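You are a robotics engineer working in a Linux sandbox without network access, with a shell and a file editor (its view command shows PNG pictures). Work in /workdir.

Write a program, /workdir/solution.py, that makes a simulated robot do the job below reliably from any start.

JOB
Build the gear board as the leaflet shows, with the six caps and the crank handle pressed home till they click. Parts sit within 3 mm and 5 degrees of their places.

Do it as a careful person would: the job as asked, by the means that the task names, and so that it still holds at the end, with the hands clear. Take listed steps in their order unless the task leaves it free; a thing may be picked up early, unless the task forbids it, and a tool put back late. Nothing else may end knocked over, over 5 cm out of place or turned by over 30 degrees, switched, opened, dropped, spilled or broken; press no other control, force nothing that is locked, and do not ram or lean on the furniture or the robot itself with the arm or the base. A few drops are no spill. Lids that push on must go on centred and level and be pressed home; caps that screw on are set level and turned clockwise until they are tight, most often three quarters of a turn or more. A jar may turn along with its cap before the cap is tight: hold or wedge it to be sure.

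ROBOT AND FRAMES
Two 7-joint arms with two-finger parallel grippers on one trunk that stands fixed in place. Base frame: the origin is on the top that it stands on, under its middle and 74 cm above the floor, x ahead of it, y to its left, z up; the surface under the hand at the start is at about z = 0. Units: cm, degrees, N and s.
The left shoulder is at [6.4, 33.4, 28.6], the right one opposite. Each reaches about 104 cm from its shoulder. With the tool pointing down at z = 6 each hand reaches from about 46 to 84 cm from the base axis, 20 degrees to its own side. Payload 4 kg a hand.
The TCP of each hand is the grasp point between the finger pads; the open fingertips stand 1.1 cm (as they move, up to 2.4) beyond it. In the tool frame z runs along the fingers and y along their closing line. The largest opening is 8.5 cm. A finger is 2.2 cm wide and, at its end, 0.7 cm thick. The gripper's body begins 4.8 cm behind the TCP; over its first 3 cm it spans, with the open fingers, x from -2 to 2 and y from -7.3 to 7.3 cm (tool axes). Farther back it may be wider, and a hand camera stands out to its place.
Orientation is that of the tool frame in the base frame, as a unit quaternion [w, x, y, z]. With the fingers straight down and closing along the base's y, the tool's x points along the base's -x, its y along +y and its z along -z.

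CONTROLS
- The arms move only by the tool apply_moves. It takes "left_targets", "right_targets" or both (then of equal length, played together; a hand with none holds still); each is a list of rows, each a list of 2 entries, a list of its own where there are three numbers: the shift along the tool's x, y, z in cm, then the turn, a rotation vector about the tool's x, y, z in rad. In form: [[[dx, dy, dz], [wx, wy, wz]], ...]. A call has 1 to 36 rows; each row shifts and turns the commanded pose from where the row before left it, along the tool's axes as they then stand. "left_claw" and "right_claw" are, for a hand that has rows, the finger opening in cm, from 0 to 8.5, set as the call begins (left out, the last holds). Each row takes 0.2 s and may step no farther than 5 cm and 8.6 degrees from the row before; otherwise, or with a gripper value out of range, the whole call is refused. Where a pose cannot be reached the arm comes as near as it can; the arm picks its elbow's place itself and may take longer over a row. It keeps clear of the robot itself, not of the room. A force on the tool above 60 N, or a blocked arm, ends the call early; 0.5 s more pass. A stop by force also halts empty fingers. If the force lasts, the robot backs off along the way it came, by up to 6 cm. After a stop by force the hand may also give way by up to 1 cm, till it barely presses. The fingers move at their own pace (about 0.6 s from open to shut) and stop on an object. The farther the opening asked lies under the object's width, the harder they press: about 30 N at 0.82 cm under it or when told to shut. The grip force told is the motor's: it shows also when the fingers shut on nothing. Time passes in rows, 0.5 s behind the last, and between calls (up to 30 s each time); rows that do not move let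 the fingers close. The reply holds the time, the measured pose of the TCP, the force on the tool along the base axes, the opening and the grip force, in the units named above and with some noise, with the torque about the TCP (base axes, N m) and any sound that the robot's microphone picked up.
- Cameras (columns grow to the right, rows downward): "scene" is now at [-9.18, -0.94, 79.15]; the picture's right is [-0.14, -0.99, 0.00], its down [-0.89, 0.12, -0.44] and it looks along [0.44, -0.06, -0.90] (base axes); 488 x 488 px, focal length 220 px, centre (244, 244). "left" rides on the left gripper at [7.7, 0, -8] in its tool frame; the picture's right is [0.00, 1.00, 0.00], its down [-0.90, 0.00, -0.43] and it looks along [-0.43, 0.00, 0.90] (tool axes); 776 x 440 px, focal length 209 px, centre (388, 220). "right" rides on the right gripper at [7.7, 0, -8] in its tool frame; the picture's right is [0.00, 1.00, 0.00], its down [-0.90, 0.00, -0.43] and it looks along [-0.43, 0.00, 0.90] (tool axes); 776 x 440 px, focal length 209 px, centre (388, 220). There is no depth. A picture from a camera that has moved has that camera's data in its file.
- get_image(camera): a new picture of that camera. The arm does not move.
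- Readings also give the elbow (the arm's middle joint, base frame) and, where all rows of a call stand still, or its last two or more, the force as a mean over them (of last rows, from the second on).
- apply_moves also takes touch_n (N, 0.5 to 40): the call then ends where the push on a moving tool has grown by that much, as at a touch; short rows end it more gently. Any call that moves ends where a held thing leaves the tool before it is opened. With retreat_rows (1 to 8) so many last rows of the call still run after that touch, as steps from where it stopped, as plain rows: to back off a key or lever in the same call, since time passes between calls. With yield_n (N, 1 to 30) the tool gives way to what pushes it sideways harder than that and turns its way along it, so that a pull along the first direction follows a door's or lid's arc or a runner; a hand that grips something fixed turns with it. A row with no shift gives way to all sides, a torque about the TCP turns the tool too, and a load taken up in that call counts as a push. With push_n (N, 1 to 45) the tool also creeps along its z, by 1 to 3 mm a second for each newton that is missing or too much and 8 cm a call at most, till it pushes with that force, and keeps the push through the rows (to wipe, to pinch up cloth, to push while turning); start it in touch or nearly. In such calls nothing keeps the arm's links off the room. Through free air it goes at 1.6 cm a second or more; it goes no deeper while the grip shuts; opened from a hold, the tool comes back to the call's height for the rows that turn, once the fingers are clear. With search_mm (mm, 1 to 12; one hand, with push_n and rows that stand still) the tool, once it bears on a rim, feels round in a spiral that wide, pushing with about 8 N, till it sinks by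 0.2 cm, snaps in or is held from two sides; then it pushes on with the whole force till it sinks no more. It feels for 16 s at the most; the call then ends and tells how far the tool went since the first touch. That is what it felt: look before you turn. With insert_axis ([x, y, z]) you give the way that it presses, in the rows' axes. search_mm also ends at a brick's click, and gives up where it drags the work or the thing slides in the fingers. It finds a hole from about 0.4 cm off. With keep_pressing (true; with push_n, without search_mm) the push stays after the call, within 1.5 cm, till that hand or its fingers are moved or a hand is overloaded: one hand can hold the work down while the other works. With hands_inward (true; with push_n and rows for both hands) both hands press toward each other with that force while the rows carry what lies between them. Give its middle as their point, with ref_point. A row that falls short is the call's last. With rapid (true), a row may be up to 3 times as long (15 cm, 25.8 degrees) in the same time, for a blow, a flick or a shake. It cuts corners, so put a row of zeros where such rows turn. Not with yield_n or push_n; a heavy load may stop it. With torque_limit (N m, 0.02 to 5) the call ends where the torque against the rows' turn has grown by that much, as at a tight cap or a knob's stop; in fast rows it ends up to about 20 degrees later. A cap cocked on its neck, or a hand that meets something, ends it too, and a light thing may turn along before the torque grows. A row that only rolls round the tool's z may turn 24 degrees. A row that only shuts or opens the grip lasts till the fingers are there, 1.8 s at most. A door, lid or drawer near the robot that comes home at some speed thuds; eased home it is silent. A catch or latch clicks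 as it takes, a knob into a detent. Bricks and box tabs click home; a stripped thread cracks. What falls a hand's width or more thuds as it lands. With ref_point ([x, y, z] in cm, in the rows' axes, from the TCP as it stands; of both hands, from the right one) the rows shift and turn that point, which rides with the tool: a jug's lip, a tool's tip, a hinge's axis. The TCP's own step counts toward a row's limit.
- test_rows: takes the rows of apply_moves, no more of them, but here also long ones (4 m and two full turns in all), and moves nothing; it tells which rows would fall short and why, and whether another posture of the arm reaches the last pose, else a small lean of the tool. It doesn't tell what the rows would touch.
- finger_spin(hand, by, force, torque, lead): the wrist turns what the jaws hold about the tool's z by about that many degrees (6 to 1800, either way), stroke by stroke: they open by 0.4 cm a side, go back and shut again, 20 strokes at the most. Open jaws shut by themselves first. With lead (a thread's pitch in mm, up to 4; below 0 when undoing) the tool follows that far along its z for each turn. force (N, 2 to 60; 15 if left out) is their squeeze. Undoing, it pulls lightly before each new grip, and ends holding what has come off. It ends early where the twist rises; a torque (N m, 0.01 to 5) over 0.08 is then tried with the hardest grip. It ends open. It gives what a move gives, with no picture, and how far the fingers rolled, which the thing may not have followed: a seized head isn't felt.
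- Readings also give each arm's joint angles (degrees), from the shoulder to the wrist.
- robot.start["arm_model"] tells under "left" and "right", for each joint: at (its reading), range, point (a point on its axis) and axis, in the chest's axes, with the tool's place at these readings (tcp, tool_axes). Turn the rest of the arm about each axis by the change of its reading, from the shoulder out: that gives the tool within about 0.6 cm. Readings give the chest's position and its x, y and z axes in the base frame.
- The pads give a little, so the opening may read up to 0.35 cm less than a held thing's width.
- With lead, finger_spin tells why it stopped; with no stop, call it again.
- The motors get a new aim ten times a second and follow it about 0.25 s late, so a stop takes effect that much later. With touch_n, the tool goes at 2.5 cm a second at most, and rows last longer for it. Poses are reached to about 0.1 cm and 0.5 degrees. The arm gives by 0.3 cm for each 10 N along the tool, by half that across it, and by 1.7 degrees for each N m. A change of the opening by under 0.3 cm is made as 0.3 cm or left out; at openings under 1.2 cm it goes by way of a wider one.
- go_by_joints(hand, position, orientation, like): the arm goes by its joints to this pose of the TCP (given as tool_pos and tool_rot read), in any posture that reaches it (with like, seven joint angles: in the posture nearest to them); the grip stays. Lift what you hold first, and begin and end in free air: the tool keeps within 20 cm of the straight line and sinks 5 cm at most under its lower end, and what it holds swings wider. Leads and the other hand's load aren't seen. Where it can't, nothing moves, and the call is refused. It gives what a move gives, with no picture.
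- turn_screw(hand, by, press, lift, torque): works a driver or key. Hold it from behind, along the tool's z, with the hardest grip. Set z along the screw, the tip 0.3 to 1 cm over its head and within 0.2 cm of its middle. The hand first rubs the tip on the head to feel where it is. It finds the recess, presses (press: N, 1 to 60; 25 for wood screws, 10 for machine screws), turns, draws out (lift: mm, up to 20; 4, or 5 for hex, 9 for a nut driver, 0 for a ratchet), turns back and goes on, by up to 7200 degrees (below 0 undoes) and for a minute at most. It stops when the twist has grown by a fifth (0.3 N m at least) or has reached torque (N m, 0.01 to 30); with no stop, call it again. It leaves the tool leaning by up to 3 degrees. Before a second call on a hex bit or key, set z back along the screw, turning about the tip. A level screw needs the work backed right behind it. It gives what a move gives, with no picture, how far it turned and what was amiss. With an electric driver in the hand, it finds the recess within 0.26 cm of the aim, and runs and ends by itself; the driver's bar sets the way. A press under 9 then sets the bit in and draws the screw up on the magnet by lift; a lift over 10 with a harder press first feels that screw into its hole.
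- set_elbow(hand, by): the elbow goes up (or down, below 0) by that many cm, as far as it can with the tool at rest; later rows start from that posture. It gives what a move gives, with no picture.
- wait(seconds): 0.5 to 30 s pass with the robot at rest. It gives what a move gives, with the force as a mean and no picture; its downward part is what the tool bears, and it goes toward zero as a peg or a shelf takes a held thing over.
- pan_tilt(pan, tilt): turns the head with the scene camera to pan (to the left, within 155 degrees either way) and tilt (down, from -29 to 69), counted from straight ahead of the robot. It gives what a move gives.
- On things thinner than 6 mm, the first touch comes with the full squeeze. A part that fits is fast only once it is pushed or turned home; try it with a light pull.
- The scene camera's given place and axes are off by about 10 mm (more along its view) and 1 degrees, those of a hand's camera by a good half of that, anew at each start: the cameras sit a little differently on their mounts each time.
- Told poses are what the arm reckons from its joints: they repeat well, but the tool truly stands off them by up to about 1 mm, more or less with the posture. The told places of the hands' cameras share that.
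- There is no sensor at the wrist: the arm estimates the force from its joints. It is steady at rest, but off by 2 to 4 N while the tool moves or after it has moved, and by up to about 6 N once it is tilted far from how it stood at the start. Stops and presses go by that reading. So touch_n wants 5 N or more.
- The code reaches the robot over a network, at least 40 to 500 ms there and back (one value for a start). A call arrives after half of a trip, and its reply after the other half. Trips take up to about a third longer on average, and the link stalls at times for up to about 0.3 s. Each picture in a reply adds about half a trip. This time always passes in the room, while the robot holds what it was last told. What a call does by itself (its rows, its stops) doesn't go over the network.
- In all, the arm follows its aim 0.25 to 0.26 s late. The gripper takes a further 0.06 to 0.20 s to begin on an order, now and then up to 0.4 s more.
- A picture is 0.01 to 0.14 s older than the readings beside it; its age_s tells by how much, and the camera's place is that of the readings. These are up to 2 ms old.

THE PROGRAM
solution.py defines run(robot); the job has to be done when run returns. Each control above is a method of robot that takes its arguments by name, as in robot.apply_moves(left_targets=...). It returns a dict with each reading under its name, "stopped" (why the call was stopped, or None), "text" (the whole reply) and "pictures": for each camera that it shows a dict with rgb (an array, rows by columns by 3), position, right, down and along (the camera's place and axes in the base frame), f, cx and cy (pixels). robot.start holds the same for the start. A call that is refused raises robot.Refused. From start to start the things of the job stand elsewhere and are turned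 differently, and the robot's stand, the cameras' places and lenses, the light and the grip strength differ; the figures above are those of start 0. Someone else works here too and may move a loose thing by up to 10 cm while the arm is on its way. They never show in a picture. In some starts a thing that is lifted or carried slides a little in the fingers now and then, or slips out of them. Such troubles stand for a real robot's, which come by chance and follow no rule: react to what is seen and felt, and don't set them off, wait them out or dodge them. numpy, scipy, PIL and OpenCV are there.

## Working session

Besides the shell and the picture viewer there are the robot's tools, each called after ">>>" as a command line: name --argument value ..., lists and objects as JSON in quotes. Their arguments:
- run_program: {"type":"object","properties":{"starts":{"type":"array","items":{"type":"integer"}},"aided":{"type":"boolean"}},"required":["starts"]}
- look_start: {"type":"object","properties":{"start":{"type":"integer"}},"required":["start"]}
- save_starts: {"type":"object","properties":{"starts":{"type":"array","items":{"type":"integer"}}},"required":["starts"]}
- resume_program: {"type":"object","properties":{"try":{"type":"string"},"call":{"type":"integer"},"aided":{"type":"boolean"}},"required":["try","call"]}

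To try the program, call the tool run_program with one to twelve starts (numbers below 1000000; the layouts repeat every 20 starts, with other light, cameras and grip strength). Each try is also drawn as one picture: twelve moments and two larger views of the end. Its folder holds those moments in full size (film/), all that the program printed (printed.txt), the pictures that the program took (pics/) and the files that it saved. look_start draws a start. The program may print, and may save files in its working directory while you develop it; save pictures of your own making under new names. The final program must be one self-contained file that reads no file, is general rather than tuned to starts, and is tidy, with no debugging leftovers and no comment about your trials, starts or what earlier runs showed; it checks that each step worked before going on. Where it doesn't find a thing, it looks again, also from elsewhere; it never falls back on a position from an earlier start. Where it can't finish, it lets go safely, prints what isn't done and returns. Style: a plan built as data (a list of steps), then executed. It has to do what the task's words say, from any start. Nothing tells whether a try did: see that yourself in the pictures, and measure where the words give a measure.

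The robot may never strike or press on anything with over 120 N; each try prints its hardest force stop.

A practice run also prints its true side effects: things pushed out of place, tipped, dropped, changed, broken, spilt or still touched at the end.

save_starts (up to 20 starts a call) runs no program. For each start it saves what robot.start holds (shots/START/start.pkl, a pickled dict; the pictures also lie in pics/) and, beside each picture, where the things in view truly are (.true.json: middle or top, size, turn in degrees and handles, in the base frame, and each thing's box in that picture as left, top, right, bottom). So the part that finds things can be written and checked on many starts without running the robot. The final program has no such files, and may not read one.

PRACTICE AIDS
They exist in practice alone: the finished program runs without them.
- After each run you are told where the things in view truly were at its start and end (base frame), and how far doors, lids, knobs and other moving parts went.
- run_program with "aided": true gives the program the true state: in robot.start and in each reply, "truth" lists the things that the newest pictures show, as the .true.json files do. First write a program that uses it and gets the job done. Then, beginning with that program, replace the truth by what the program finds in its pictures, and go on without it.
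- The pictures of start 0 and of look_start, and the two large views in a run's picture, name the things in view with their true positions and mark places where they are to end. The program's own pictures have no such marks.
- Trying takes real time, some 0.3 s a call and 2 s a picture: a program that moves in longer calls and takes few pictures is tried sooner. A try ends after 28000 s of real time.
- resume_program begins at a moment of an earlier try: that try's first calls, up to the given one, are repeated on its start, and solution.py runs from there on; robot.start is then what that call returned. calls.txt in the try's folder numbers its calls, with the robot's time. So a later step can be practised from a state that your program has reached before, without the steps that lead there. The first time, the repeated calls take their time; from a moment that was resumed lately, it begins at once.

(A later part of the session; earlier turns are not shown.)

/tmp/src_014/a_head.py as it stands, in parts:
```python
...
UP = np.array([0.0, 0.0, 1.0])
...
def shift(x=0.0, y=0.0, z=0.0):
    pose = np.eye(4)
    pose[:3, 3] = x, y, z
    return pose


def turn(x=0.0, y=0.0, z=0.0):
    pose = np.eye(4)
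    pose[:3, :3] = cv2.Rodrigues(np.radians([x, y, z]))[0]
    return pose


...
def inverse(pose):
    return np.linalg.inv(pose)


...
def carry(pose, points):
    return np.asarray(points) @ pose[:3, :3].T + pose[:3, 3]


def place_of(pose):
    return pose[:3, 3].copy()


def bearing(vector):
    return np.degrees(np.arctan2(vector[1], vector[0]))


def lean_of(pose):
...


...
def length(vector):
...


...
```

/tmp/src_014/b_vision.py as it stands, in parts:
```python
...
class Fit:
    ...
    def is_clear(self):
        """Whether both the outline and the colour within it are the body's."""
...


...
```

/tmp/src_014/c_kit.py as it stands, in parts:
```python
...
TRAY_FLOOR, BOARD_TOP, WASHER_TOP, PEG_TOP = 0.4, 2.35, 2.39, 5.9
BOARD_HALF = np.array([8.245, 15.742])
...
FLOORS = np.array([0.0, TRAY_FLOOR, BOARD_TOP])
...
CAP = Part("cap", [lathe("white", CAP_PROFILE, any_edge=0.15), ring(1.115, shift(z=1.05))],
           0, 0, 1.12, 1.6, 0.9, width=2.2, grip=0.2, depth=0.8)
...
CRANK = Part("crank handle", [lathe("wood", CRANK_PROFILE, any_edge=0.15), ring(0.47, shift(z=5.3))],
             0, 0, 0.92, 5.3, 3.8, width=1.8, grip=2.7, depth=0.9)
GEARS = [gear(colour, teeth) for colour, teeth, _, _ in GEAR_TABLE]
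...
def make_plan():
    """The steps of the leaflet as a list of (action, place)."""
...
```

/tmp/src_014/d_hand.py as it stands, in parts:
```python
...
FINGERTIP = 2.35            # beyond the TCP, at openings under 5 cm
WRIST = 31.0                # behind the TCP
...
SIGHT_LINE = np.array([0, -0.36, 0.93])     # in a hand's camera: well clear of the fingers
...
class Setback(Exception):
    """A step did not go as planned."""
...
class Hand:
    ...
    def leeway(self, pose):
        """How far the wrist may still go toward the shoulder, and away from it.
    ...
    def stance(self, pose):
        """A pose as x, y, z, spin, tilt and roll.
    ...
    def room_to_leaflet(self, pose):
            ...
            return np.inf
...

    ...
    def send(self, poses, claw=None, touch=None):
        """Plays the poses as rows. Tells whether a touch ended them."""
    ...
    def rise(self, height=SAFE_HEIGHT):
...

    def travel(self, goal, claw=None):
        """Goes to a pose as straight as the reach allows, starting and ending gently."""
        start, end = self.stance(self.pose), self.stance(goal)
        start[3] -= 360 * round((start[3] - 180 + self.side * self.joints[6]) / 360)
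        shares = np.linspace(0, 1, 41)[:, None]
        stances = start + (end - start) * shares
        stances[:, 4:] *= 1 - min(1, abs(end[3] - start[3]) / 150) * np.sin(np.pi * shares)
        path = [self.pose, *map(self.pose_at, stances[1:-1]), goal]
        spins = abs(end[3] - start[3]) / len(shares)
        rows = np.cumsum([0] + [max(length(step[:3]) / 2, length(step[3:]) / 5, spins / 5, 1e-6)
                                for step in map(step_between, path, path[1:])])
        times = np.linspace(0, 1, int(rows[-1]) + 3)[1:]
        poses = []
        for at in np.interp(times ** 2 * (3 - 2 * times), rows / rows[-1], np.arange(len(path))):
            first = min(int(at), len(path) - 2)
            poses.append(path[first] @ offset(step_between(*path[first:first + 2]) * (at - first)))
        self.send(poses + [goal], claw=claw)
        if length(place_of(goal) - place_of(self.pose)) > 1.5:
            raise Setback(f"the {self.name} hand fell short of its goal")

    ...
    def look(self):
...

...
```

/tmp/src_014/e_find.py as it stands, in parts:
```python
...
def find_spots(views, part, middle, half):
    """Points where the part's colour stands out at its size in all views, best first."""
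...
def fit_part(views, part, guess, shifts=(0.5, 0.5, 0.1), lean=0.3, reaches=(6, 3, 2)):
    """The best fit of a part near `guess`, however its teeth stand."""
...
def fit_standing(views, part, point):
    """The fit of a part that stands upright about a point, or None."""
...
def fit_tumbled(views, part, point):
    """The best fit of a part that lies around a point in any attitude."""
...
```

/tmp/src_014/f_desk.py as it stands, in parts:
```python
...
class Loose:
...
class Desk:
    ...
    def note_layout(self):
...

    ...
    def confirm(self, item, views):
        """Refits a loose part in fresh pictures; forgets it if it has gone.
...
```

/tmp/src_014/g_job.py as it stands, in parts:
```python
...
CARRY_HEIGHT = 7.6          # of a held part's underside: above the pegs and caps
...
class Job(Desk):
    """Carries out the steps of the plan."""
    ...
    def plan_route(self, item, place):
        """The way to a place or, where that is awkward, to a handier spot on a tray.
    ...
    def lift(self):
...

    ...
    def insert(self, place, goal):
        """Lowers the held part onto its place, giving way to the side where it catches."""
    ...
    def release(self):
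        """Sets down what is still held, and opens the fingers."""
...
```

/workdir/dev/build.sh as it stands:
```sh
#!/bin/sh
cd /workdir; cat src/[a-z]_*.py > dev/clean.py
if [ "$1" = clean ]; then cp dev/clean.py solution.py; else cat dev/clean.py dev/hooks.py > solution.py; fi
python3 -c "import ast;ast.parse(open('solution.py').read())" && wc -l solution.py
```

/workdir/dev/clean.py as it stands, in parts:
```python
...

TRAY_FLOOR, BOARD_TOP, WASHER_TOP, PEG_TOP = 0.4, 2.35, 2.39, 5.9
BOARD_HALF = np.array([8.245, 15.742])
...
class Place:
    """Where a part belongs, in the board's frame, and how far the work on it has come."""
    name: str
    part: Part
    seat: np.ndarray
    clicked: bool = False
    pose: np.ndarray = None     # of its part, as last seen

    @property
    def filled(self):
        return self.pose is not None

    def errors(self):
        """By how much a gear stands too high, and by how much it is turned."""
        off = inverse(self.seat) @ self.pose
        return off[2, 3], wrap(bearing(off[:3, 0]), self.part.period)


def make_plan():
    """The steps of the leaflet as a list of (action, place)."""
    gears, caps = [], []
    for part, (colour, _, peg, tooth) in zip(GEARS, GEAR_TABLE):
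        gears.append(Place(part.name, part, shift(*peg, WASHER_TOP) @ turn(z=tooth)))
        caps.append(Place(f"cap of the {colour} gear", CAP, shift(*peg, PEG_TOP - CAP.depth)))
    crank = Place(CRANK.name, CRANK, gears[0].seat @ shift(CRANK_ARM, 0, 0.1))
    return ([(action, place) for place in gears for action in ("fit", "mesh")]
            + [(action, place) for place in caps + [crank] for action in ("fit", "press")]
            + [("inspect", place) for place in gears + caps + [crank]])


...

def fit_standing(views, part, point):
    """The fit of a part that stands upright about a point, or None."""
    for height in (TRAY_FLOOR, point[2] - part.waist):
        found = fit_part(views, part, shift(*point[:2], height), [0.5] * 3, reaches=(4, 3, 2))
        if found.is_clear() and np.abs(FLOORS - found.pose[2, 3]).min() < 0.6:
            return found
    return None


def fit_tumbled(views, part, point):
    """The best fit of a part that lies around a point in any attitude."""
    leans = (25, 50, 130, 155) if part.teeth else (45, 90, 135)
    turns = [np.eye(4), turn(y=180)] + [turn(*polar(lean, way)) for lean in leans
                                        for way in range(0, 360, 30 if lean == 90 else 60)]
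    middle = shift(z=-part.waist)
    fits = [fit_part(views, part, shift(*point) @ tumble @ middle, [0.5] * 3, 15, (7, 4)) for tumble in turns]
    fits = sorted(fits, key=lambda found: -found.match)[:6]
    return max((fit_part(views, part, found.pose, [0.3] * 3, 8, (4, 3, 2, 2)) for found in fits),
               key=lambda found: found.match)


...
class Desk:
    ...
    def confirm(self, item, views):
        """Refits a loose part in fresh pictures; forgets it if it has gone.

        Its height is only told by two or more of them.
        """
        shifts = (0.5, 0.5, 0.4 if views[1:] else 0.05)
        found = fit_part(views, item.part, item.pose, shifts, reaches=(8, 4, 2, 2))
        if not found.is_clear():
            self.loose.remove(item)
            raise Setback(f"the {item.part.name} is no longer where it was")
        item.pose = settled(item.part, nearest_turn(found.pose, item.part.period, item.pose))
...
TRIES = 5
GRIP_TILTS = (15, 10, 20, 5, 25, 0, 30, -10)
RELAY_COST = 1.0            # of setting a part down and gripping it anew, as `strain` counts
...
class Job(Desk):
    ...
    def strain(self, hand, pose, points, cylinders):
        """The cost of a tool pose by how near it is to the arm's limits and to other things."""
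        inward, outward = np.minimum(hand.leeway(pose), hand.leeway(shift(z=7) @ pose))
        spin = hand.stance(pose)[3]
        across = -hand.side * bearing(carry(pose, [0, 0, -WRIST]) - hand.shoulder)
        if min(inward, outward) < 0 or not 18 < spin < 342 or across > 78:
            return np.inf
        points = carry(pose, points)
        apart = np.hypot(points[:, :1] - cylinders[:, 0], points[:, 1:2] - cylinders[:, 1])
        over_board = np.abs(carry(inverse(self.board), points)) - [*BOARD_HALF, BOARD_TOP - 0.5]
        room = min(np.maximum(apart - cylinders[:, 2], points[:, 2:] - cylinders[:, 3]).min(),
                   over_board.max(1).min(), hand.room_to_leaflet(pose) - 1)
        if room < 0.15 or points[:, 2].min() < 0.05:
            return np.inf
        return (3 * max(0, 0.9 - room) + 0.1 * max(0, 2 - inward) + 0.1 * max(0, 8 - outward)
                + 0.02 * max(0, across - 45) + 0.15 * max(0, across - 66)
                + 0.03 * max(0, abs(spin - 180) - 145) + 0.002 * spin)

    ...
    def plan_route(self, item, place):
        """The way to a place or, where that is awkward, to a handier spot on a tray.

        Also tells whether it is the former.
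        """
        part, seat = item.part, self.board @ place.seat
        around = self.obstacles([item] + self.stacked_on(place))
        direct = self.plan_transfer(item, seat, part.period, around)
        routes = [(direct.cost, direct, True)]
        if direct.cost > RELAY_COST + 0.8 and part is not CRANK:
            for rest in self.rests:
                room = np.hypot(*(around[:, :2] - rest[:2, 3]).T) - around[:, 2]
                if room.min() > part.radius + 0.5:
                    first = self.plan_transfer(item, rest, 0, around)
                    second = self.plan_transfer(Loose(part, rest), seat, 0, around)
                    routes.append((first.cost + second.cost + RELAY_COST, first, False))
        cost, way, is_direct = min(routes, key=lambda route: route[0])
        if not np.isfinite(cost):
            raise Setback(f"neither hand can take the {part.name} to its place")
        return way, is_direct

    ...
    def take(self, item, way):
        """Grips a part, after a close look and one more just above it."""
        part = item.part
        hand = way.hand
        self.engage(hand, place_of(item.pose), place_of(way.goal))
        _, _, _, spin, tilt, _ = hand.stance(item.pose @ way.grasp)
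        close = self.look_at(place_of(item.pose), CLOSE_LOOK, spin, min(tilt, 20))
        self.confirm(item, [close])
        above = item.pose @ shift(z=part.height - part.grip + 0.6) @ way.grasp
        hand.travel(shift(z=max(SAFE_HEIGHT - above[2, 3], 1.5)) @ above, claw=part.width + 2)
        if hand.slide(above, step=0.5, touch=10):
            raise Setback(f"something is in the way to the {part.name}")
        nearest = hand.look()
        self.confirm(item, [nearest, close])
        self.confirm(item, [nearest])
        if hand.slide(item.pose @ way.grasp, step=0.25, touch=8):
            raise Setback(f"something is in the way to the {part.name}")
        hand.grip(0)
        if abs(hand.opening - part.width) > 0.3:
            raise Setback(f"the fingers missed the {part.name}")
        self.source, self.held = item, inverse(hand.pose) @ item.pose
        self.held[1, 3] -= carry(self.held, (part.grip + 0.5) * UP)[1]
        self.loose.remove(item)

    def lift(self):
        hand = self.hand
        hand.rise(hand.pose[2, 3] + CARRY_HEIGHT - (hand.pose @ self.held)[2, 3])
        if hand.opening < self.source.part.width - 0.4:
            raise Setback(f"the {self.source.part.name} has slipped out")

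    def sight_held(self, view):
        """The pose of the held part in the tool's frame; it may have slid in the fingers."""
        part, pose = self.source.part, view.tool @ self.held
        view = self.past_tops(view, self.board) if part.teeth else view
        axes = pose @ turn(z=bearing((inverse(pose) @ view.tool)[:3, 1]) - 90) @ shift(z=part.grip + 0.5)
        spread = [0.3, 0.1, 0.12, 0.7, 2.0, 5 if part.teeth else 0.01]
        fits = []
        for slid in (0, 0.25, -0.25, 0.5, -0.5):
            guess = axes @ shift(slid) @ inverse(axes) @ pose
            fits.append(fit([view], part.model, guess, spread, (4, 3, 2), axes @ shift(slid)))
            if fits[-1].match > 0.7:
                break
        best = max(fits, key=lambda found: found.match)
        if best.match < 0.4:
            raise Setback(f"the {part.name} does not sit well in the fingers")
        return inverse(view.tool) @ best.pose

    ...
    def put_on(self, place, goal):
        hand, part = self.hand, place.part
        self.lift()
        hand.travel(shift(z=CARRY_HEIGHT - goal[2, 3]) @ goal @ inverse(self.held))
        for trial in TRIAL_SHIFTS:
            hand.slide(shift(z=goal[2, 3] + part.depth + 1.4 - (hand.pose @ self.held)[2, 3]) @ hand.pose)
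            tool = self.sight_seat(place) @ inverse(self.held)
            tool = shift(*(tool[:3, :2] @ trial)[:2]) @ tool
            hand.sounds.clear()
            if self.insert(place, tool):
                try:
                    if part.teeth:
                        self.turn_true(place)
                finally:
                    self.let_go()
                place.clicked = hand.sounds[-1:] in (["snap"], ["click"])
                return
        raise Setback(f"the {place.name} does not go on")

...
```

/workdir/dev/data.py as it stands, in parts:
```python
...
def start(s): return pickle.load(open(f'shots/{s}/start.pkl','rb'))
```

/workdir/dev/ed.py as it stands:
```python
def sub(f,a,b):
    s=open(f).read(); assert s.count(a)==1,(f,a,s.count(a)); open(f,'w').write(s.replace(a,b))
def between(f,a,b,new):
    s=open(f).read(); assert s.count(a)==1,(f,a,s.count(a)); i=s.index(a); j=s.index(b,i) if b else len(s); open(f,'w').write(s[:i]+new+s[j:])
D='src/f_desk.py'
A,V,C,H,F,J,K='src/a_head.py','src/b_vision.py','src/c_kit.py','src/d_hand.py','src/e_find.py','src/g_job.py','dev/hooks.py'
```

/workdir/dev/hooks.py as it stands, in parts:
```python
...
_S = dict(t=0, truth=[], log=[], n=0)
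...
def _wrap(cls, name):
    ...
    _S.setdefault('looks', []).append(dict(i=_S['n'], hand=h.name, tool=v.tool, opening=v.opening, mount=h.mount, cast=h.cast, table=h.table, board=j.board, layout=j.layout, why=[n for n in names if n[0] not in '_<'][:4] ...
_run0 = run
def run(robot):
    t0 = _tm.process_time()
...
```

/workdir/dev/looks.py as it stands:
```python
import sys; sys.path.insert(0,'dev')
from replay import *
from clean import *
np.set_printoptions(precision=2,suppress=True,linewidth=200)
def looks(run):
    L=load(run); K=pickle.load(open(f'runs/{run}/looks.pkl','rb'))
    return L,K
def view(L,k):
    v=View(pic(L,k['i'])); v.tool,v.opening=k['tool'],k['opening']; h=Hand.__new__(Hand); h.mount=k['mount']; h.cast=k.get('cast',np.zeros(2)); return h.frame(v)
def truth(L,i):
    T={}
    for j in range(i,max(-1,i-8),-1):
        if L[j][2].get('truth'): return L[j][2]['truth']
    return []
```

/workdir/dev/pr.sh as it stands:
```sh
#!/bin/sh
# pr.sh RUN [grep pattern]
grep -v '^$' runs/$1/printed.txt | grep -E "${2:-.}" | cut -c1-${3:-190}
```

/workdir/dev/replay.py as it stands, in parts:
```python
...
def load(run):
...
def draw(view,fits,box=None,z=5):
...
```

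```bash
cd /workdir && python3 - <<'E'
import sys; sys.path.insert(0,'dev')
from ed import *
between(F,'def fit_standing(','def fit_tumbled(','''def fit_standing(views, part, point):
    """The fit of a part that stands upright about a point, or None."""
    best = max((fit_part(views, part, shift(*point[:2], height), [0.5] * 3, reaches=reaches)
                for height, reaches in ((TRAY_FLOOR, (4, 3, 2)), (point[2] - part.waist, (8, 5, 3, 2)))),
               key=lambda found: found.match)
    return best if best.is_clear() and np.abs(FLOORS - best.pose[2, 3]).min() < 0.55 else None


''')
sub(J,"GRIP_TILTS = (15, 10, 20, 5, 25, 0, 30, -10)","GRIP_TILTS = (15, 10, 20, 5, 25, 0, 30, -10, -20, 40, 50, 60, 68)")
sub(J,'''        if min(inward, outward) < 0 or not 18 < spin < 342 or across > 78:
''','''        steep = max(0, 150 - lean_of(pose))
        if min(inward, outward) < 0 or abs(spin - 180) > 162 - steep or across > 78:
''')
sub(J,"+ 0.03 * max(0, abs(spin - 180) - 145) + 0.002 * spin)","+ 0.03 * max(0, abs(spin - 180) - 145) + 0.002 * spin + 0.03 * steep)")
sub(J,'''        above = item.pose @ shift(z=part.height - part.grip + 0.6) @ way.grasp
''','''        tool = item.pose @ way.grasp
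        upward = UP - tool[:3, 1] * tool[2, 1]
        depth = (carry(item.pose, [[0, 0, 0], part.height * UP]) - carry(tool, FINGERTIP * UP)) @ upward
        above = shift(*upward * (depth.max() + 1.0 + part.width / 2 * item.is_tumbled())) @ tool
''')
sub(J,'''        self.confirm(item, [nearest])
''','''        if not item.is_tumbled():
            self.confirm(item, [nearest])
''')
sub(J,'''        spread = [0.3, 0.1, 0.12, 0.7, 2.0, 5 if part.teeth else 0.01]
''','''        spread = np.array([0.3, 0.1, 0.12, 0.7, 2.0, 5 if part.teeth else 0.01])
        spread[2:5] *= 2 if self.source.is_tumbled() else 1
''')
sub(J,'''    def lift(self):
        hand = self.hand
        hand.rise(hand.pose[2, 3] + CARRY_HEIGHT - (hand.pose @ self.held)[2, 3])
        if hand.opening < self.source.part.width - 0.4:
            raise Setback(f"the {self.source.part.name} has slipped out")
''','''    def carry_over(self, goal):
        """Lifts the held part and brings it over a pose."""
        hand, part = self.hand, self.source.part
        over = shift(z=CARRY_HEIGHT - goal[2, 3]) @ goal @ inverse(self.held)
        lowest = carry(hand.pose @ self.held, part.model[0].rings)[..., 2].min()
        hand.rise(max(over[2, 3], hand.pose[2, 3] + CARRY_HEIGHT - lowest))
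        if hand.opening < part.width - 0.4:
            raise Setback(f"the {part.name} has slipped out")
        hand.travel(over)
''')
sub(J,'''        self.lift()
        hand.travel(shift(z=CARRY_HEIGHT - goal[2, 3]) @ goal @ inverse(self.held))
''','''        self.carry_over(goal)
''')
sub(J,'''        self.lift()
        tool = pose @ inverse(self.held)
        hand.travel(shift(z=CARRY_HEIGHT - pose[2, 3]) @ tool)
''','''        self.carry_over(pose)
        tool = pose @ inverse(self.held)
''')
sub(H,'''        stances[:, 4:] *= 1 - min(1, abs(end[3] - start[3]) / 150) * np.sin(np.pi * shares)
''','''        upright = min(1, abs(end[3] - start[3]) / 150) * np.sin(np.pi * shares)     # spares the wrist
        stances[:, 4:] *= 1 - upright
        stances[:, 2:3] += 1.5 * upright
''')
sub(D,'''    part: Part
    pose: np.ndarray

''','''    part: Part
    pose: np.ndarray

    def is_tumbled(self):
        return lean_of(self.pose) > 3

''')
sub(D,'''        shifts = (0.5, 0.5, 0.4 if views[1:] else 0.05)
        found = fit_part(views, item.part, item.pose, shifts, reaches=(8, 4, 2, 2))
''','''        shifts, lean = (0.5, 0.5, 0.4 if views[1:] else 0.05), 0.3
        if item.is_tumbled():
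            shifts, lean = ([0.3] * 3, 4) if views[1:] else ([0.1] * 3, 1)
        found = fit_part(views, item.part, item.pose, shifts, lean, (8, 4, 2, 2))
''')
sub(K,"_run0 = run\n",'''DROP = None
if DROP is not None:
    _rng = np.random.default_rng(); _dropped = []
    @_wrap(Job, 'put_on')
    def _(old, s, place, goal):
        if place in _dropped or not DROP(place): return old(s, place, goal)
        _dropped.append(place); h = s.hand; f = _rng.uniform(0.1, 1.0); here = h.pose @ s.held
        mid = shift(*place_of(goal - here) * [f, f, 0]) @ here
        try: s.carry_over(mid)
        except Setback: pass
        h.send([h.pose] * 6, claw=4.5); h.look(); n = 'peg cap' if place.part is CAP else place.part.name
        ts = sorted([t for t in _S['truth'] if t['name'] == n], key=lambda t: length(t['centre'][:2] - mid[:2, 3]))[:1]
        print('DROP', place.name, round(f, 2), mid[:2, 3], [(t['centre'], t['tilt']) for t in ts]); s.source = s.held = None
        raise Setback('dropped')
    @_wrap(Job, 'perform')
    def _(old, s, action, place):
        if getattr(place, 'dead', 0): return
        try: old(s, action, place)
        except Setback as e: print('DEAD', e); place.dead = 1; s.release()
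_run0 = run
''')
E
dev/build.sh; cat dev/t3.py | head -40
```

```text
1525 solution.py
import sys; sys.path.insert(0,'dev')
from replay import *
from clean import *
import time
np.set_printoptions(precision=0,suppress=True,linewidth=200)
# planner dry run on the true layouts
for s in map(int,sys.argv[1:]):
    S=pickle.load(open(f'shots/{s}/start.pkl','rb'))
    class R: start=S
    T=json.load(open(glob.glob(f'shots/{s}/pics/*scene.true.json')[0])); T=T['things'] if isinstance(T,dict) else T
    plan=make_plan(); j=Job(R,plan); P={p.name:p for p in GEARS+[CRANK]}; P['peg cap']=CAP
    for t in T:
        if t['name']=='gear board': j.board=shift(*t['centre'][:2])
        if t['name'] in P: p=P[t['name']]; j.loose.append(Loose(p,shift(*t['centre'][:2],0.6 if p is CRANK else 0.4)@turn(z=t['yaw'])))
    j.note_layout(); j.rests=[shift(*place_of(i.pose)) for i in j.loose if i.part.teeth]; print('start',s,place_of(j.board),len(j.loose)); t0=time.time(); out=[]
    for pl in j.places:
        for _ in range(3):
            k=[i for i in j.loose if i.part is pl.part]
            if not k: break
            it=min(k,key=lambda i:length(place_of(i.pose-j.board))); w,d=j.plan_route(it,pl); h=j.hand=w.hand
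            a,b=h.stance(it.pose@w.grasp),h.stance(w.goal@w.grasp)
            out.append(f"{pl.part.name[:3]}{'' if d else '*'} {h.name[0]} {w.cost:.1f} {a[3]:.0f}>{b[3]:.0f}/{a[4]:.0f}")
            if d: j.loose.remove(it); break
            it.pose=w.goal
        pl.pose=pl.seat
    print('  ',' | '.join(out),round(time.time()-t0))
    j.engage=lambda h,*a:setattr(j,'hand',h); out=[]
    for pl in j.places[6:]:
        top=j.board@pl.seat@shift(z=pl.part.height); j.hand=j.hands[1]
        h,tool=j.easiest([(0.03*tilt+0.5*(tilt>0),top@pressing_pose(spin,tilt)) for spin in range(0,360,15) for tilt in (0,10,15,20,25,30)],0,pl); out.append(f"{h.name[0]}{h.stance(tool)[3:5]}")
    print('   press',*out)
```

```bash
cd /workdir && cat > dev/t13.py <<'E'
from looks import *
S=pickle.load(open('shots/0/start.pkl','rb'))
class R: start=S
for bx,by in ((30,-9.9),(26.4,-20.5),(30,11.3),(22.9,-17)):
    j=Job(R,make_plan()); j.board=shift(bx,by); j.note_layout(); j.rests=[shift(bx+x,by+y,.4) for x,y in ((9.5,-24.5),(-3.4,-24.3),(8,26),(-3.5,25),(8,37),(-3,36))]
    for p in j.places[:6]: p.pose=p.seat
    for pl,name in ((j.places[9],'cap'),(j.places[12],'crank')):
        if name=='crank':
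            for p in j.places[:12]: p.pose=p.seat
        for at in ((3,-32),(-3,-20)):
            o=[]
            for hd in range(0,360,45):
                part=pl.part; it=Loose(part,shift(bx+at[0],by+at[1],.4+part.radius)@turn(z=hd)@turn(y=90 if name=='cap' else 84)@shift(z=-part.waist)); j.loose=[it]
                try:
                    w,d=j.plan_route(it,pl); h=w.hand; a,b=h.stance(it.pose@w.grasp),h.stance(w.goal@w.grasp); o.append(f"{'' if d else '*'}{h.name[0]}{w.cost:.1f} {a[3]:.0f}/{a[4]:.0f}>{b[3]:.0f}/{b[4]:.0f}")
                except Setback: o.append('--')
            print(bx,by,name,at,' | '.join(o))
E
python3 dev/t13.py
```

```text
30 -9.9 cap (3, -32) r2.5 197/-40>46/50 | r3.0 241/-30>57/60 | r3.1 292/-29>57/60 | l3.9 32/-29>118/60 | -- | r2.7 59/-29>57/60 | r2.3 111/-40>46/50 | r2.4 155/-40>46/50
30 -9.9 cap (-3, -20) r2.9 180/-29>57/60 | r3.0 222/-29>57/60 | r5.1 263/-21>255/68 | l5.8 27/-22>117/68 | -- | -- | r2.3 86/-40>46/50 | r2.4 130/-40>46/50
30 -9.9 crank (3, -32) r3.7 198/-34>292/50 | r3.8 241/-34>292/50 | -- | l5.4 26/-34>48/50 | -- | -- | r3.5 110/-34>292/50 | r3.6 154/-34>292/50
30 -9.9 crank (-3, -20) r4.4 172/-34>292/50 | -- | -- | -- | -- | -- | -- | r3.5 129/-34>292/50
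26.4 -20.5 cap (3, -32) r2.4 218/-40>48/50 | r2.8 262/-30>59/60 | -- | -- | -- | r2.1 88/-40>48/50 | r2.2 132/-40>48/50 | r2.3 175/-40>48/50
26.4 -20.5 cap (-3, -20) r2.8 210/-29>59/60 | r2.9 252/-29>59/60 | -- | -- | -- | -- | r2.2 118/-40>48/50 | r2.2 160/-40>48/50
26.4 -20.5 crank (3, -32) r3.7 219/-34>297/50 | r3.8 263/-34>297/50 | -- | -- | -- | r3.5 87/-34>297/50 | r3.6 131/-34>297/50 | r3.6 175/-34>297/50
26.4 -20.5 crank (-3, -20) r4.4 202/-34>297/50 | -- | -- | -- | -- | -- | r3.5 116/-34>297/50 | r3.6 159/-34>297/50
30 11.3 cap (3, -32) r2.6 157/-40>245/50 | l2.6 287/-30>100/60 | r2.9 243/-40>245/50 | r3.4 295/-29>246/60 | l4.5 64/-22>99/68 | l4.8 109/-22>99/68 | r2.7 61/-29>246/60 | r2.5 113/-40>245/50
30 11.3 cap (-3, -20) l2.7 249/-29>100/60 | l2.6 293/-29>100/60 | r4.2 214/-21>246/68 | r5.2 264/-22>246/68 | -- | l4.3 105/-21>99/68 | l3.1 147/-29>100/60 | r2.5 89/-40>245/50
30 11.3 crank (3, -32) r4.1 156/-34>281/50 | r4.2 200/-34>281/50 | r4.4 244/-34>281/50 | -- | -- | -- | -- | r4.1 112/-34>281/50
30 11.3 crank (-3, -20) r4.8 132/-34>281/50 | -- | -- | -- | -- | -- | -- | r4.0 88/-34>281/50
22.9 -17 cap (3, -32) r2.6 217/-40>49/50 | r2.9 261/-30>49/60 | *l6.0 340/-29>49/60 | -- | -- | r2.3 88/-40>49/50 | r2.4 132/-40>49/50 | r2.5 174/-40>49/50
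22.9 -17 cap (-3, -20) r2.9 203/-29>49/60 | r3.0 244/-29>49/60 | -- | -- | -- | -- | r2.4 112/-40>49/50 | r2.5 154/-40>49/50
22.9 -17 crank (3, -32) r3.7 217/-34>288/50 | r3.8 261/-34>288/50 | -- | -- | -- | r3.5 86/-34>288/50 | r3.5 131/-34>288/50 | r3.6 174/-34>288/50
22.9 -17 crank (-3, -20) r4.4 195/-34>288/50 | -- | -- | -- | -- | -- | r3.7 110/-34>288/50 | r3.6 153/-34>288/50/workdir/dev/clean.py:1133: UserWarning: Gimbal lock detected. Setting third angle to zero since it is not possible to uniquely determine all angles.
  take = np.array([self.strain(hand, item.pose @ g, at_source, around) for g in grasps])
```

```bash
cd /workdir && python3 - <<'E'
import sys; sys.path.insert(0,'dev')
from ed import *
between(J,'''        inward, outward = np.minimum(hand.leeway(pose)''','''        return (3 * max(0, 0.9''','''        steep = max(0, 150 - lean_of(pose))
        if steep > 40:
            return np.inf
        inward, outward = np.minimum(hand.leeway(pose), hand.leeway(shift(z=7) @ pose))
        spin = hand.stance(pose)[3]
        across = -hand.side * bearing(carry(pose, [0, 0, -WRIST]) - hand.shoulder)
        if min(inward, outward) < 0 or abs(spin - 180) > 162 - steep or across > 78:
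            return np.inf
        lowest = np.where(points[:, 2] < -4, TRAY_RIM + 0.5, 0.05)
        points = carry(pose, points)
        apart = np.hypot(points[:, :1] - cylinders[:, 0], points[:, 1:2] - cylinders[:, 1])
        over_board = np.abs(carry(inverse(self.board), points)) - [*BOARD_HALF, BOARD_TOP - 0.5]
        room = min(np.maximum(apart - cylinders[:, 2], points[:, 2:] - cylinders[:, 3]).min(),
                   over_board.max(1).min(), hand.room_to_leaflet(pose) - 1)
        if room < 0.15 or (points[:, 2] < lowest).any():
            return np.inf
''')
sub(C,"TRAY_FLOOR, BOARD_TOP, WASHER_TOP, PEG_TOP = 0.4, 2.35, 2.39, 5.9","TRAY_FLOOR, TRAY_RIM, BOARD_TOP, WASHER_TOP, PEG_TOP = 0.4, 1.6, 2.35, 2.39, 5.9")
sub(K,"DROP = None","DROP = lambda place: True")
E
dev/build.sh
```

```text
1528 solution.py
```

>>> run_program --starts '[20,22,23,24]' --aided true

```text
start 20: the program ran to its end; ended at 2170 s after 1163 calls; force stops 0; side effects: none; picture: runs/015_start20/film.png
truly, at the start (base frame, cm): gear board middle [30.0, -9.9, 3.0], turned -90.0 degrees; blue gear middle [36.6, 18.5, 1.7], turned -84.0 degrees; yellow gear middle [36.0, 29.7, 1.7], turned -47.0 degrees; green gear middle [39.2, -34.3, 1.7], turned -17.0 degrees; red gear middle [24.7, 16.3, 1.7], turned 27.0 degrees; purple gear middle [26.3, -33.8, 1.7], turned 57.0 degrees; orange gear middle [24.1, 27.9, 1.7], turned 101.0 degrees; peg cap middle [23.9, -41.5, 1.2], turned -136.0 degrees; peg cap middle [23.7, -47.3, 1.2], turned -136.0 degrees; peg cap middle [29.5, -41.6, 1.2], turned -136.0 degrees; peg cap middle [29.3, -47.4, 1.2], turned -136.0 degrees; peg cap middle [35.1, -41.7, 1.2], turned -136.0 degrees; peg cap middle [34.9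, -47.5, 1.2], turned -136.0 degrees; crank handle middle [40.4, -47.4, 3.3], turned -136.0 degrees; leaflet middle [57.0, -9.9, 13.3], turned -90.0 degrees; grey cap tray middle [32.1, -40.2, 0.8], turned -91.0 degrees
truly, at the end (base frame, cm): gear board middle [30.0, -9.9, 3.0], turned -90.0 degrees; blue gear middle [33.8, 13.2, 2.5], turned -81.0 degrees; yellow gear middle [32.3, -4.1, 3.7], turned -85.0 degrees; green gear middle [29.9, -8.7, 3.7], turned -6.0 degrees; red gear middle [33.3, -13.1, 3.7], turned 54.0 degrees; purple gear middle [27.2, -31.3, 2.2], turned 55.0 degrees; orange gear middle [27.6, -20.6, 3.7], turned -152.0 degrees; peg cap middle [35.8, -8.9, 3.4], turned 52.0 degrees; peg cap middle [23.7, -47.3, 1.2], turned -136.0 degrees; peg cap middle [27.8, -0.1, 5.9], turned -87.0 degrees; peg cap middle [29.3, -47.4, 1.2], turned -136.0 degrees; peg cap middle [35.1, -41.7, 1.2], turned -136.0 degrees; peg cap middle [34.9, -47.5, 1.2], turned -136.0 degrees; crank handle middle [25.3, -11.2, 3.2], turned -180.0 degrees; grey cap tray middle [32.1, -40.2, 0.8], turned -91.0 degrees; grey gear tray middle [30.1, 22.9, 0.7], turned -84.0 degrees
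truly, parts that move: swing speed dial turns from 0 (shut) to 120 (open) degrees: 0 at the start, 0 to 0 on the way, 0 at the end

start 22: the program ran to its end; ended at 1728 s after 918 calls; force stops 0; side effects: none; picture: runs/015_start22/film.png
truly, at the start (base frame, cm): gear board middle [30.0, 11.3, 3.0], turned -90.0 degrees; blue gear middle [36.9, 37.2, 1.7], turned -86.0 degrees; yellow gear middle [36.7, 48.4, 1.7], turned -49.0 degrees; green gear middle [39.5, -13.2, 1.7], turned -16.0 degrees; red gear middle [25.0, 35.4, 1.7], turned 25.0 degrees; purple gear middle [26.6, -13.0, 1.7], turned 58.0 degrees; orange gear middle [24.8, 47.0, 1.7], turned 99.0 degrees; peg cap middle [24.3, -20.7, 1.2], turned -135.0 degrees; peg cap middle [24.3, -26.5, 1.2], turned -135.0 degrees; peg cap middle [29.9, -20.7, 1.2], turned -135.0 degrees; peg cap middle [29.9, -26.5, 1.2], turned -135.0 degrees; peg cap middle [35.5, -20.7, 1.2], turned -135.0 degrees; peg cap middle [35.5, -26.5, 1.2], turned -135.0 degrees; crank handle middle [41.0, -26.2, 3.3], turned -135.0 degrees; leaflet middle [57.0, 11.3, 13.3], turned -90.0 degrees; grey cap tray middle [32.5, -19.2, 0.8], turned -90.0 degrees
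truly, at the end (base frame, cm): gear board middle [30.0, 11.3, 3.0], turned -90.0 degrees; blue gear middle [35.0, 33.9, 2.3], turned -67.0 degrees; yellow gear middle [32.3, 17.0, 3.7], turned -129.0 degrees; green gear middle [30.0, 12.5, 3.7], turned -6.0 degrees; red gear middle [33.4, 8.1, 3.7], turned -17.0 degrees; purple gear middle [32.2, 4.7, 4.1], turned -134.0 degrees; orange gear middle [27.6, 0.7, 3.7], turned 109.0 degrees; peg cap middle [24.3, -20.7, 1.2], turned -135.0 degrees; peg cap middle [24.3, -26.5, 1.2], turned -135.0 degrees; peg cap middle [28.7, -6.2, 1.1], turned 29.0 degrees; peg cap middle [29.9, -26.5, 1.2], turned -135.0 degrees; peg cap middle [35.5, -20.7, 1.2], turned -135.0 degrees; peg cap middle [35.5, -26.5, 1.2], turned -135.0 degrees; crank handle middle [2.7, 12.2, 0.9], turned -169.0 degrees; grey gear tray middle [30.6, 41.7, 0.7], turned -87.0 degrees

start 23: the program ran to its end; ended at 2820 s after 1066 calls; force stops 0; side effects: none; picture: runs/015_start23/film.png
truly, at the start (base frame, cm): gear board middle [22.9, -17.0, 3.0], turned -90.0 degrees; blue gear middle [31.1, 10.1, 1.7], turned -88.0 degrees; yellow gear middle [31.2, 21.3, 1.7], turned -51.0 degrees; green gear middle [32.5, -41.5, 1.7], turned -16.0 degrees; red gear middle [19.1, 8.6, 1.7], turned 23.0 degrees; purple gear middle [19.5, -41.3, 1.7], turned 58.0 degrees; orange gear middle [19.2, 20.2, 1.7], turned 97.0 degrees; peg cap middle [17.3, -49.0, 1.2], turned -135.0 degrees; peg cap middle [17.3, -54.8, 1.2], turned -135.0 degrees; peg cap middle [22.9, -49.0, 1.2], turned -135.0 degrees; peg cap middle [22.9, -54.8, 1.2], turned -135.0 degrees; peg cap middle [28.5, -49.0, 1.2], turned -135.0 degrees; peg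 cap middle [28.5, -54.8, 1.2], turned -135.0 degrees; crank handle middle [34.0, -54.5, 3.3], turned -135.0 degrees; leaflet middle [50.0, -17.0, 13.3], turned -90.0 degrees; grey cap tray middle [25.5, -47.5, 0.8], turned -90.0 degrees
truly, at the end (base frame, cm): gear board middle [22.9, -17.0, 3.0], turned -90.0 degrees; blue gear middle [28.9, 7.0, 2.3], turned -89.0 degrees; yellow gear middle [25.3, -11.3, 3.7], turned -86.0 degrees; green gear middle [22.9, -15.8, 3.7], turned -6.0 degrees; red gear middle [26.4, -20.2, 3.7], turned -18.0 degrees; purple gear middle [23.2, -30.1, 4.0], turned -58.0 degrees; orange gear middle [24.7, 2.5, 2.9], turned 149.0 degrees; peg cap middle [19.8, -34.1, 1.1], turned -149.0 degrees; peg cap middle [17.3, -54.8, 1.2], turned -135.0 degrees; peg cap middle [20.7, -7.2, 5.9], turned -166.0 degrees; peg cap middle [22.9, -54.8, 1.2], turned -135.0 degrees; peg cap middle [25.3, -11.3, 5.9], turned -90.0 degrees; peg cap middle [28.5, -54.8, 1.2], turned -135.0 degrees; crank handle middle [20.5, -10.1, 3.2], turned -136.0 degrees; grey cap tray middle [25.5, -47.5, 0.8], turned -90.0 degrees; grey gear tray middle [24.9, 14.9, 0.7], turned -88.0 degrees
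truly, parts that move: swing speed dial turns from 0 (shut) to 120 (open) degrees: 0 at the start, 0 to 0 on the way, 0 at the end

start 24: the program ran to its end; ended at 2330 s after 1282 calls; force stops 0; side effects: none; picture: runs/015_start24/film.png
truly, at the start (base frame, cm): gear board middle [30.0, -17.0, 3.0], turned -90.0 degrees; blue gear middle [38.3, 11.3, 1.7], turned -82.0 degrees; yellow gear middle [37.3, 22.5, 1.7], turned -45.0 degrees; green gear middle [39.5, -41.5, 1.7], turned -16.0 degrees; red gear middle [26.6, 8.7, 1.7], turned 29.0 degrees; purple gear middle [26.6, -41.3, 1.7], turned 58.0 degrees; orange gear middle [25.5, 20.2, 1.7], turned 103.0 degrees; peg cap middle [24.3, -49.0, 1.2], turned -135.0 degrees; peg cap middle [24.3, -54.8, 1.2], turned -135.0 degrees; peg cap middle [29.9, -49.0, 1.2], turned -135.0 degrees; peg cap middle [29.9, -54.8, 1.2], turned -135.0 degrees; peg cap middle [35.5, -49.0, 1.2], turned -135.0 degrees; peg cap middle [35.5, -54.8, 1.2], turned -135.0 degrees; crank handle middle [41.0, -54.5, 3.3], turned -135.0 degrees; leaflet middle [57.0, -17.0, 13.3], turned -90.0 degrees; grey cap tray middle [32.5, -47.5, 0.8], turned -90.0 degrees
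truly, at the end (base frame, cm): gear board middle [30.0, -17.0, 3.0], turned -90.0 degrees; blue gear middle [27.7, -7.1, 3.7], turned 169.0 degrees; yellow gear middle [32.3, -11.3, 3.7], turned 5.0 degrees; green gear middle [29.9, -15.8, 3.7], turned 26.0 degrees; red gear middle [33.3, -20.1, 3.7], turned 54.0 degrees; purple gear middle [31.9, -34.3, 1.6], turned 71.0 degrees; orange gear middle [26.8, -24.0, 5.4], turned 100.0 degrees; peg cap middle [24.3, -49.0, 1.2], turned -135.0 degrees; peg cap middle [24.3, -54.8, 1.2], turned -135.0 degrees; peg cap middle [29.7, -9.4, 4.2], turned -47.0 degrees; peg cap middle [29.9, -54.8, 1.2], turned -135.0 degrees; peg cap middle [35.5, -49.0, 1.2], turned -135.0 degrees; peg cap middle [35.5, -54.8, 1.2], turned -135.0 degrees; crank handle middle [26.5, -11.5, 4.0], turned -158.0 degrees; grey cap tray middle [32.5, -47.5, 0.8], turned -90.0 degrees; grey gear tray middle [31.7, 15.5, 0.7], turned -82.0 degrees
truly, parts that move: swing speed dial turns from 0 (shut) to 120 (open) degrees: 0 at the start, 0 to 0 on the way, 0 at the end
```

```bash
cd /workdir && for s in 20 22 23 24; do echo == $s; dev/pr.sh 015_start$s '^[a-zA-Z]' 200 | grep -v 'dropped$' | sed 's/^fit [a-z ]*: //; s/ to its place//; s/cap of the //; s/ gear//g; s/^DROP /\n/; s/\[[-0-9. ]*\] //' | uniq | tr '\n' ';' | sed 's/;;/\n/g' | cut -c1-230; echo; done
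```

```text
== 20
;blue 0.32 [([33.8, 13.2, 2.5], 11)];neither hand can take the blue;DEAD fit blue has failed 5 times
yellow 0.26 [([35.0, 20.9, 1.7], 0)]
green 0.59 [([33.7, -19.0, 3.6], 0)]
red 0.95 [([36.6, -11.6, 3.6], 1)]
purple 0.19 [([27.2, -31.3, 2.2], 12)];the purple is no longer where it was;DEAD fit purple has failed 5 times
orange 0.48 [([25.9, 4.5, 3.6], 0)]
blue 0.62 [([22.3, -17.7, 3.1], 0)]
yellow 0.95 [([35.8, -8.9, 3.4], 90)];neither hand can take the cap;DEAD fit yellow has failed 5 times;neither hand can take the cap;DEAD fit green has failed 5 times;the cap is no longer where it was;neither hand can take the cap
crank handle 0.99 [([25.3, -11.2, 3.2], 90)];neither hand can take the crank handle;no crank handle is to be found;neither hand can take the crank handle;DEAD fit crank handle has failed 5 times;The board is built.;

== 22
;blue 0.24 [([34.7, 33.6, 2.3], 9)];the blue is no longer where it was;the blue does not sit well in the fingers;the blue is no longer where it was;DEAD fit blue has failed 5 times
yellow 0.31 [([33.9, 43.3, 1.7], 0)];stopped in row 11 (left hand): the held thing left the tool; the commanded pose is now the measured one
green 0.62 [([33.7, 2.6, 3.6], 0)]
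red 0.56 [([30.8, 22.3, 3.6], 1)]
purple 0.8 [([32.2, 4.7, 4.1], 131)];neither hand can take the purple;DEAD fit purple has failed 5 times
orange 0.5 [([26.1, 24.5, 5.1], 35)]
blue 0.36 [([28.9, -13.1, 1.5], 90)];the cap is no longer where it was;the fingers missed the cap;DEAD fit blue has failed 5 times;the fingers missed the cap;the cap is no longer where it was;the fingers missed the cap;DEAD fit ye
red 0.4 [([35.3, -6.2, 1.1], 90)];the cap is no longer where it was;DEAD fit red has failed 5 times;the cap is no longer where it was;DEAD fit purple has failed 5 times
orange 0.55 [([28.7, -6.2, 1.1], 90)];the cap is no longer where it was;DEAD fit orange has failed 5 times
crank handle 0.81 [([9.0, 13.4, 0.9], 90)];neither hand can take the crank handle;DEAD fit crank handle has failed 5 times;The board is built.;

== 23
;blue 0.2 [([28.9, 6.9, 2.3], 8)];the blue is no longer where it was;DEAD fit blue has failed 5 times
yellow 0.84 [([26.3, -6.1, 3.6], 0)]
green 0.29 [([29.7, -37.2, 2.5], 16)]
red 0.57 [([23.6, -7.2, 5.2], 46)]
purple 0.94 [([23.2, -30.1, 4.0], 129)];neither hand can take the purple;DEAD fit purple has failed 5 times
orange 0.38 [([24.7, 2.5, 2.9], 37)];the left hand fell short of its goal;DEAD fit orange has failed 5 times
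blue 0.17 [([22.6, -41.7, 1.2], 0)]
yellow 0.59 [([27.0, -27.7, 3.1], 0)]
green 0.4 [([19.8, -34.1, 1.1], 90)];the cap is no longer where it was;DEAD fit green has failed 5 times;the cap is no longer where it was;DEAD fit red has failed 5 times;the cap is no longer where it was;DEAD fit purple has faile
crank handle 0.95 [([20.5, -10.1, 3.2], 90)];the right hand fell short of its goal;the left hand fell short of its goal;DEAD fit crank handle has failed 5 times;The board is built.;

== 24
;blue 0.24 [([35.8, 7.0, 2.4], 9)];the blue is no longer where it was
yellow 0.9 [([33.6, -8.0, 4.3], 18)]
green 0.47 [([34.6, -28.6, 3.6], 0)]
red 1.0 [([33.4, -20.2, 4.5], 3)]
purple 0.68 [([31.9, -34.3, 1.6], 166)];neither hand can take the purple;DEAD fit purple has failed 5 times
orange 0.92 [([26.8, -24.0, 5.4], 45)];neither hand can take the orange;DEAD fit orange has failed 5 times
blue 0.88 [([23.6, -13.1, 3.4], 90)];the cap is no longer where it was;the blue is not on its seat;neither hand can take the cap;DEAD fit blue has failed 5 times;neither hand can take the cap;DEAD fit yellow has failed 5 times;nei
crank handle 0.87 [([26.5, -11.5, 4.0], 76)];no crank handle is to be found;neither hand can take the crank handle;DEAD fit crank handle has failed 5 times;The board is built.;
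```

```bash
cd /workdir && cat > dev/t14.py <<'E'
from looks import *
P={p.name:p for p in GEARS+[CRANK]}; P['peg cap']=CAP
import time
out=[]
for run in sys.argv[1:]:
    L,K=looks(run); ex=[k for k in K if 'examine' in k['why'][:2]]; seen=set()
    for a in range(0,len(ex)-2,3):
        ks=ex[a:a+3]; vs=[view(L,k) for k in ks]
        # aimed point
        A=sum(np.eye(3)-np.outer(r,r) for r in [v.pose[:3,:3]@SIGHT_LINE/length(SIGHT_LINE) for v in vs]); b=sum((np.eye(3)-np.outer(r,r))@place_of(v.pose) for v in vs for r in [v.pose[:3,:3]@SIGHT_LINE/length(SIGHT_LINE)]); pt=np.linalg.solve(A,b)
        T=[t for t in truth(L,ks[-1]['i']) if t['name'] in P and t['tilt']>4 and length(t['centre'][:2]-pt[:2])<3.5]
        for t in T[:1]:
            key=(t['name'],*np.round(t['centre']))
            if key in seen: continue
            seen.add(key); out.append((run,ks,t))
pickle.dump(out,open('dev/tumbled.pkl','wb')); print(len(out))
E
python3 dev/t14.py 015_start20 015_start22 015_start23 015_start24
cat > dev/t15.py <<'E'
from looks import *
import time
P={p.name:p for p in GEARS+[CRANK]}; P['peg cap']=CAP; LL={}; ims=[]
for run,ks,t in pickle.load(open('dev/tumbled.pkl','rb')):
    L=LL.setdefault(run,None) or load(run); LL[run]=L; vs=[view(L,k) for k in ks]; part=P[t['name']]; t0=time.time()
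    pts=find_spots(vs,part,np.array(t['centre']),2.5)
    if not len(pts): print(run,t['name'],'no spot'); continue
    f=fit_tumbled(vs,part,pts[0]); c=carry(f.pose,part.height/2*UP)
    print(run[-2:],ks[0]['i'],t['name'][:7],t['centre'],t['tilt'],'| err',c-t['centre'],'lean',round(lean_of(f.pose)),'hd',round(bearing(f.pose[:3,2])),t['yaw'],f"m {f.match:.2f}",f.is_clear(),round(time.time()-t0,1))
    if not part.teeth:
        ims.append(np.vstack([cv2.resize(draw(v,[Fit(f.pose,0,0,0,[e],None)],z=3),(140,140)) for v,e in zip(vs,f.edges) ]))
cv2.imwrite('dev/a.png',np.hstack(ims)[...,::-1])
E
python3 dev/t15.py
```

```text
16
20 63 blue ge [33.8, 13.2, 2.5] 11 | err [ 0.01 -0.34 -1.68] lean 168 hd -85 -81.0 m 0.85 True 1.8
20 425 peg cap [35.8, -8.9, 3.4] 90 | err [ 0.16 -0.14 -0.33] lean 87 hd -43 52.0 m 0.74 True 0.4
015_start20 crank handle no spot
22 170 yellow  [33.9, 28.5, 2.7] 48 | err [ 0.13 -0.02 -0.07] lean 48 hd 89 -41.0 m 0.88 True 1.4
22 304 purple  [32.2, 4.7, 4.1] 131 | err [ 0.03  0.02 -0.08] lean 130 hd 131 -132.0 m 0.95 True 1.5
22 364 orange  [26.1, 24.5, 5.1] 35 | err [ 0.06 -0.12 -0.07] lean 35 hd 120 100.0 m 0.89 True 1.5
23 185 green g [29.7, -37.2, 2.5] 16 | err [ 0.03  0.52 -1.63] lean 165 hd 88 -42.0 m 0.84 True 1.6
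23 235 red gea [23.6, -7.2, 5.2] 46 | err [-0.01 -0.03 -0.19] lean 47 hd 10 35.0 m 0.92 True 1.5
23 285 purple  [23.2, -30.1, 4.0] 129 | err [ 0.    0.1  -0.05] lean 129 hd 150 -58.0 m 0.89 True 1.4
23 570 orange  [24.7, 2.5, 2.9] 37 | err [ 0.05  0.01 -0.13] lean 36 hd -104 149.0 m 0.87 True 1.4
24 75 blue ge [35.8, 7.0, 2.4] 9 | err [ 0.   -0.01 -0.04] lean 9 hd 97 -79.0 m 0.90 True 1.8
24 125 yellow  [33.6, -8.0, 4.3] 18 | err [-0.03 -0.15  0.01] lean 17 hd 1 -56.0 m 0.77 True 1.3
24 245 purple  [31.9, -34.3, 1.6] 166 | err [-0.06 -0.03 -0.09] lean 166 hd 91 71.0 m 0.76 True 1.4
24 307 orange  [26.8, -24.0, 5.4] 45 | err [0.38 0.39 0.47] lean 45 hd -153 100.0 m 0.25 False 1.4
24 515 peg cap [29.7, -9.5, 4.2] 180 | err [-0.05  0.05  0.3 ] lean 1 hd 12 -47.0 m 0.99 True 0.4
24 796 peg cap [29.7, -9.4, 4.2] 180 | err [-0.07 -0.06 -0.17] lean 176 hd -84 -47.0 m 0.90 True 0.4
```

```bash
cd /workdir && cat > dev/t16.py <<'E'
from looks import *
P={p.name:p for p in GEARS+[CRANK]}; P['peg cap']=CAP; good={}; 
for run in sys.argv[1:]:
    L,K=looks(run); seen=set()
    for a,b in zip(K,K[1:]):
        if a['why'][:2]==['look_at','take']:
            two=b['why'][0]=='take'; vs=[view(L,a)]+([view(L,b)] if two else []); r=vs[0].pose[:3,:3]@SIGHT_LINE
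            T=[t for t in truth(L,a['i']) if t['name'] in P]; t=min(T,key=lambda t:length(np.cross(r,t['centre']-place_of(vs[0].pose)))); part=P[t['name']]
            if length(np.cross(r,t['centre']-place_of(vs[0].pose)))>4: continue
            g=shift(*np.array(t['centre'])-part.height/2*UP)@turn(z=t['yaw'])
            if run<'015' or t['tilt']>3:
                key=(t['name'],*np.round(t['centre']))
                if key in seen: continue
                seen.add(key)
                m=[fit_part(vs[:1],part,g,(.5,.5,.05),.3,(8,4,2,2)).match, fit_part(vs,part,g,(.5,.5,.4),.3,(8,4,2,2)).match if two else np.nan]
                if t['tilt']>3: print(run,a['i'],t['name'],t['tilt'],np.array(m))
                else: good.setdefault(part.name.split()[-1],[]).append(m)
for n,m in good.items(): print(n,len(m),np.nanpercentile(m,[0,5,50],axis=0).T.tolist())
E
python3 dev/t16.py 014_start6 014_start8 014_start11 014_start13 013_start5 013_start2 | sed -E 's/([0-9]\.[0-9]{2})[0-9]+/\1/g' & python3 dev/t16.py 015_start20 015_start22 015_start23 015_start24 > /tmp/o; wait; cat /tmp/o; python3 dev/t4.py 015_start24 515,517,519 '(308,80,468,240)' 2.5 3
```

```text
gear 39 [[0.72, 0.76, 0.89], [0.42, 0.72, 0.88]]
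cap 37 [[0.78, 0.84, 0.93], [0.41, 0.86, 0.94]]
handle 6 [[0.97, 0.97, 0.98], [0.95, 0.95, 0.97]]
015_start20 249 purple gear 12 [0.65 0.57]
015_start20 507 peg cap 90 [0.8 nan]
015_start22 65 blue gear 9 [0.7 nan]
015_start22 176 yellow gear 48 [0.34 0.45]
015_start22 370 orange gear 35 [0.19 0.25]
015_start22 415 peg cap 90 [0.78 0.65]
015_start22 475 peg cap 90 [0.62 0.61]
015_start22 582 peg cap 90 [0.66 0.56]
015_start22 673 peg cap 90 [0.53  nan]
015_start22 796 peg cap 90 [0.56  nan]
015_start23 65 blue gear 8 [0.7  0.69]
015_start23 191 green gear 16 [0.61 0.57]
015_start23 241 red gear 46 [0.35 0.3 ]
015_start23 501 peg cap 90 [0.78 0.62]
015_start24 63 blue gear 9 [0.78  nan]
015_start24 132 yellow gear 18 [0.42 0.43]
015_start24 405 peg cap 90 [0.66 0.57]
```

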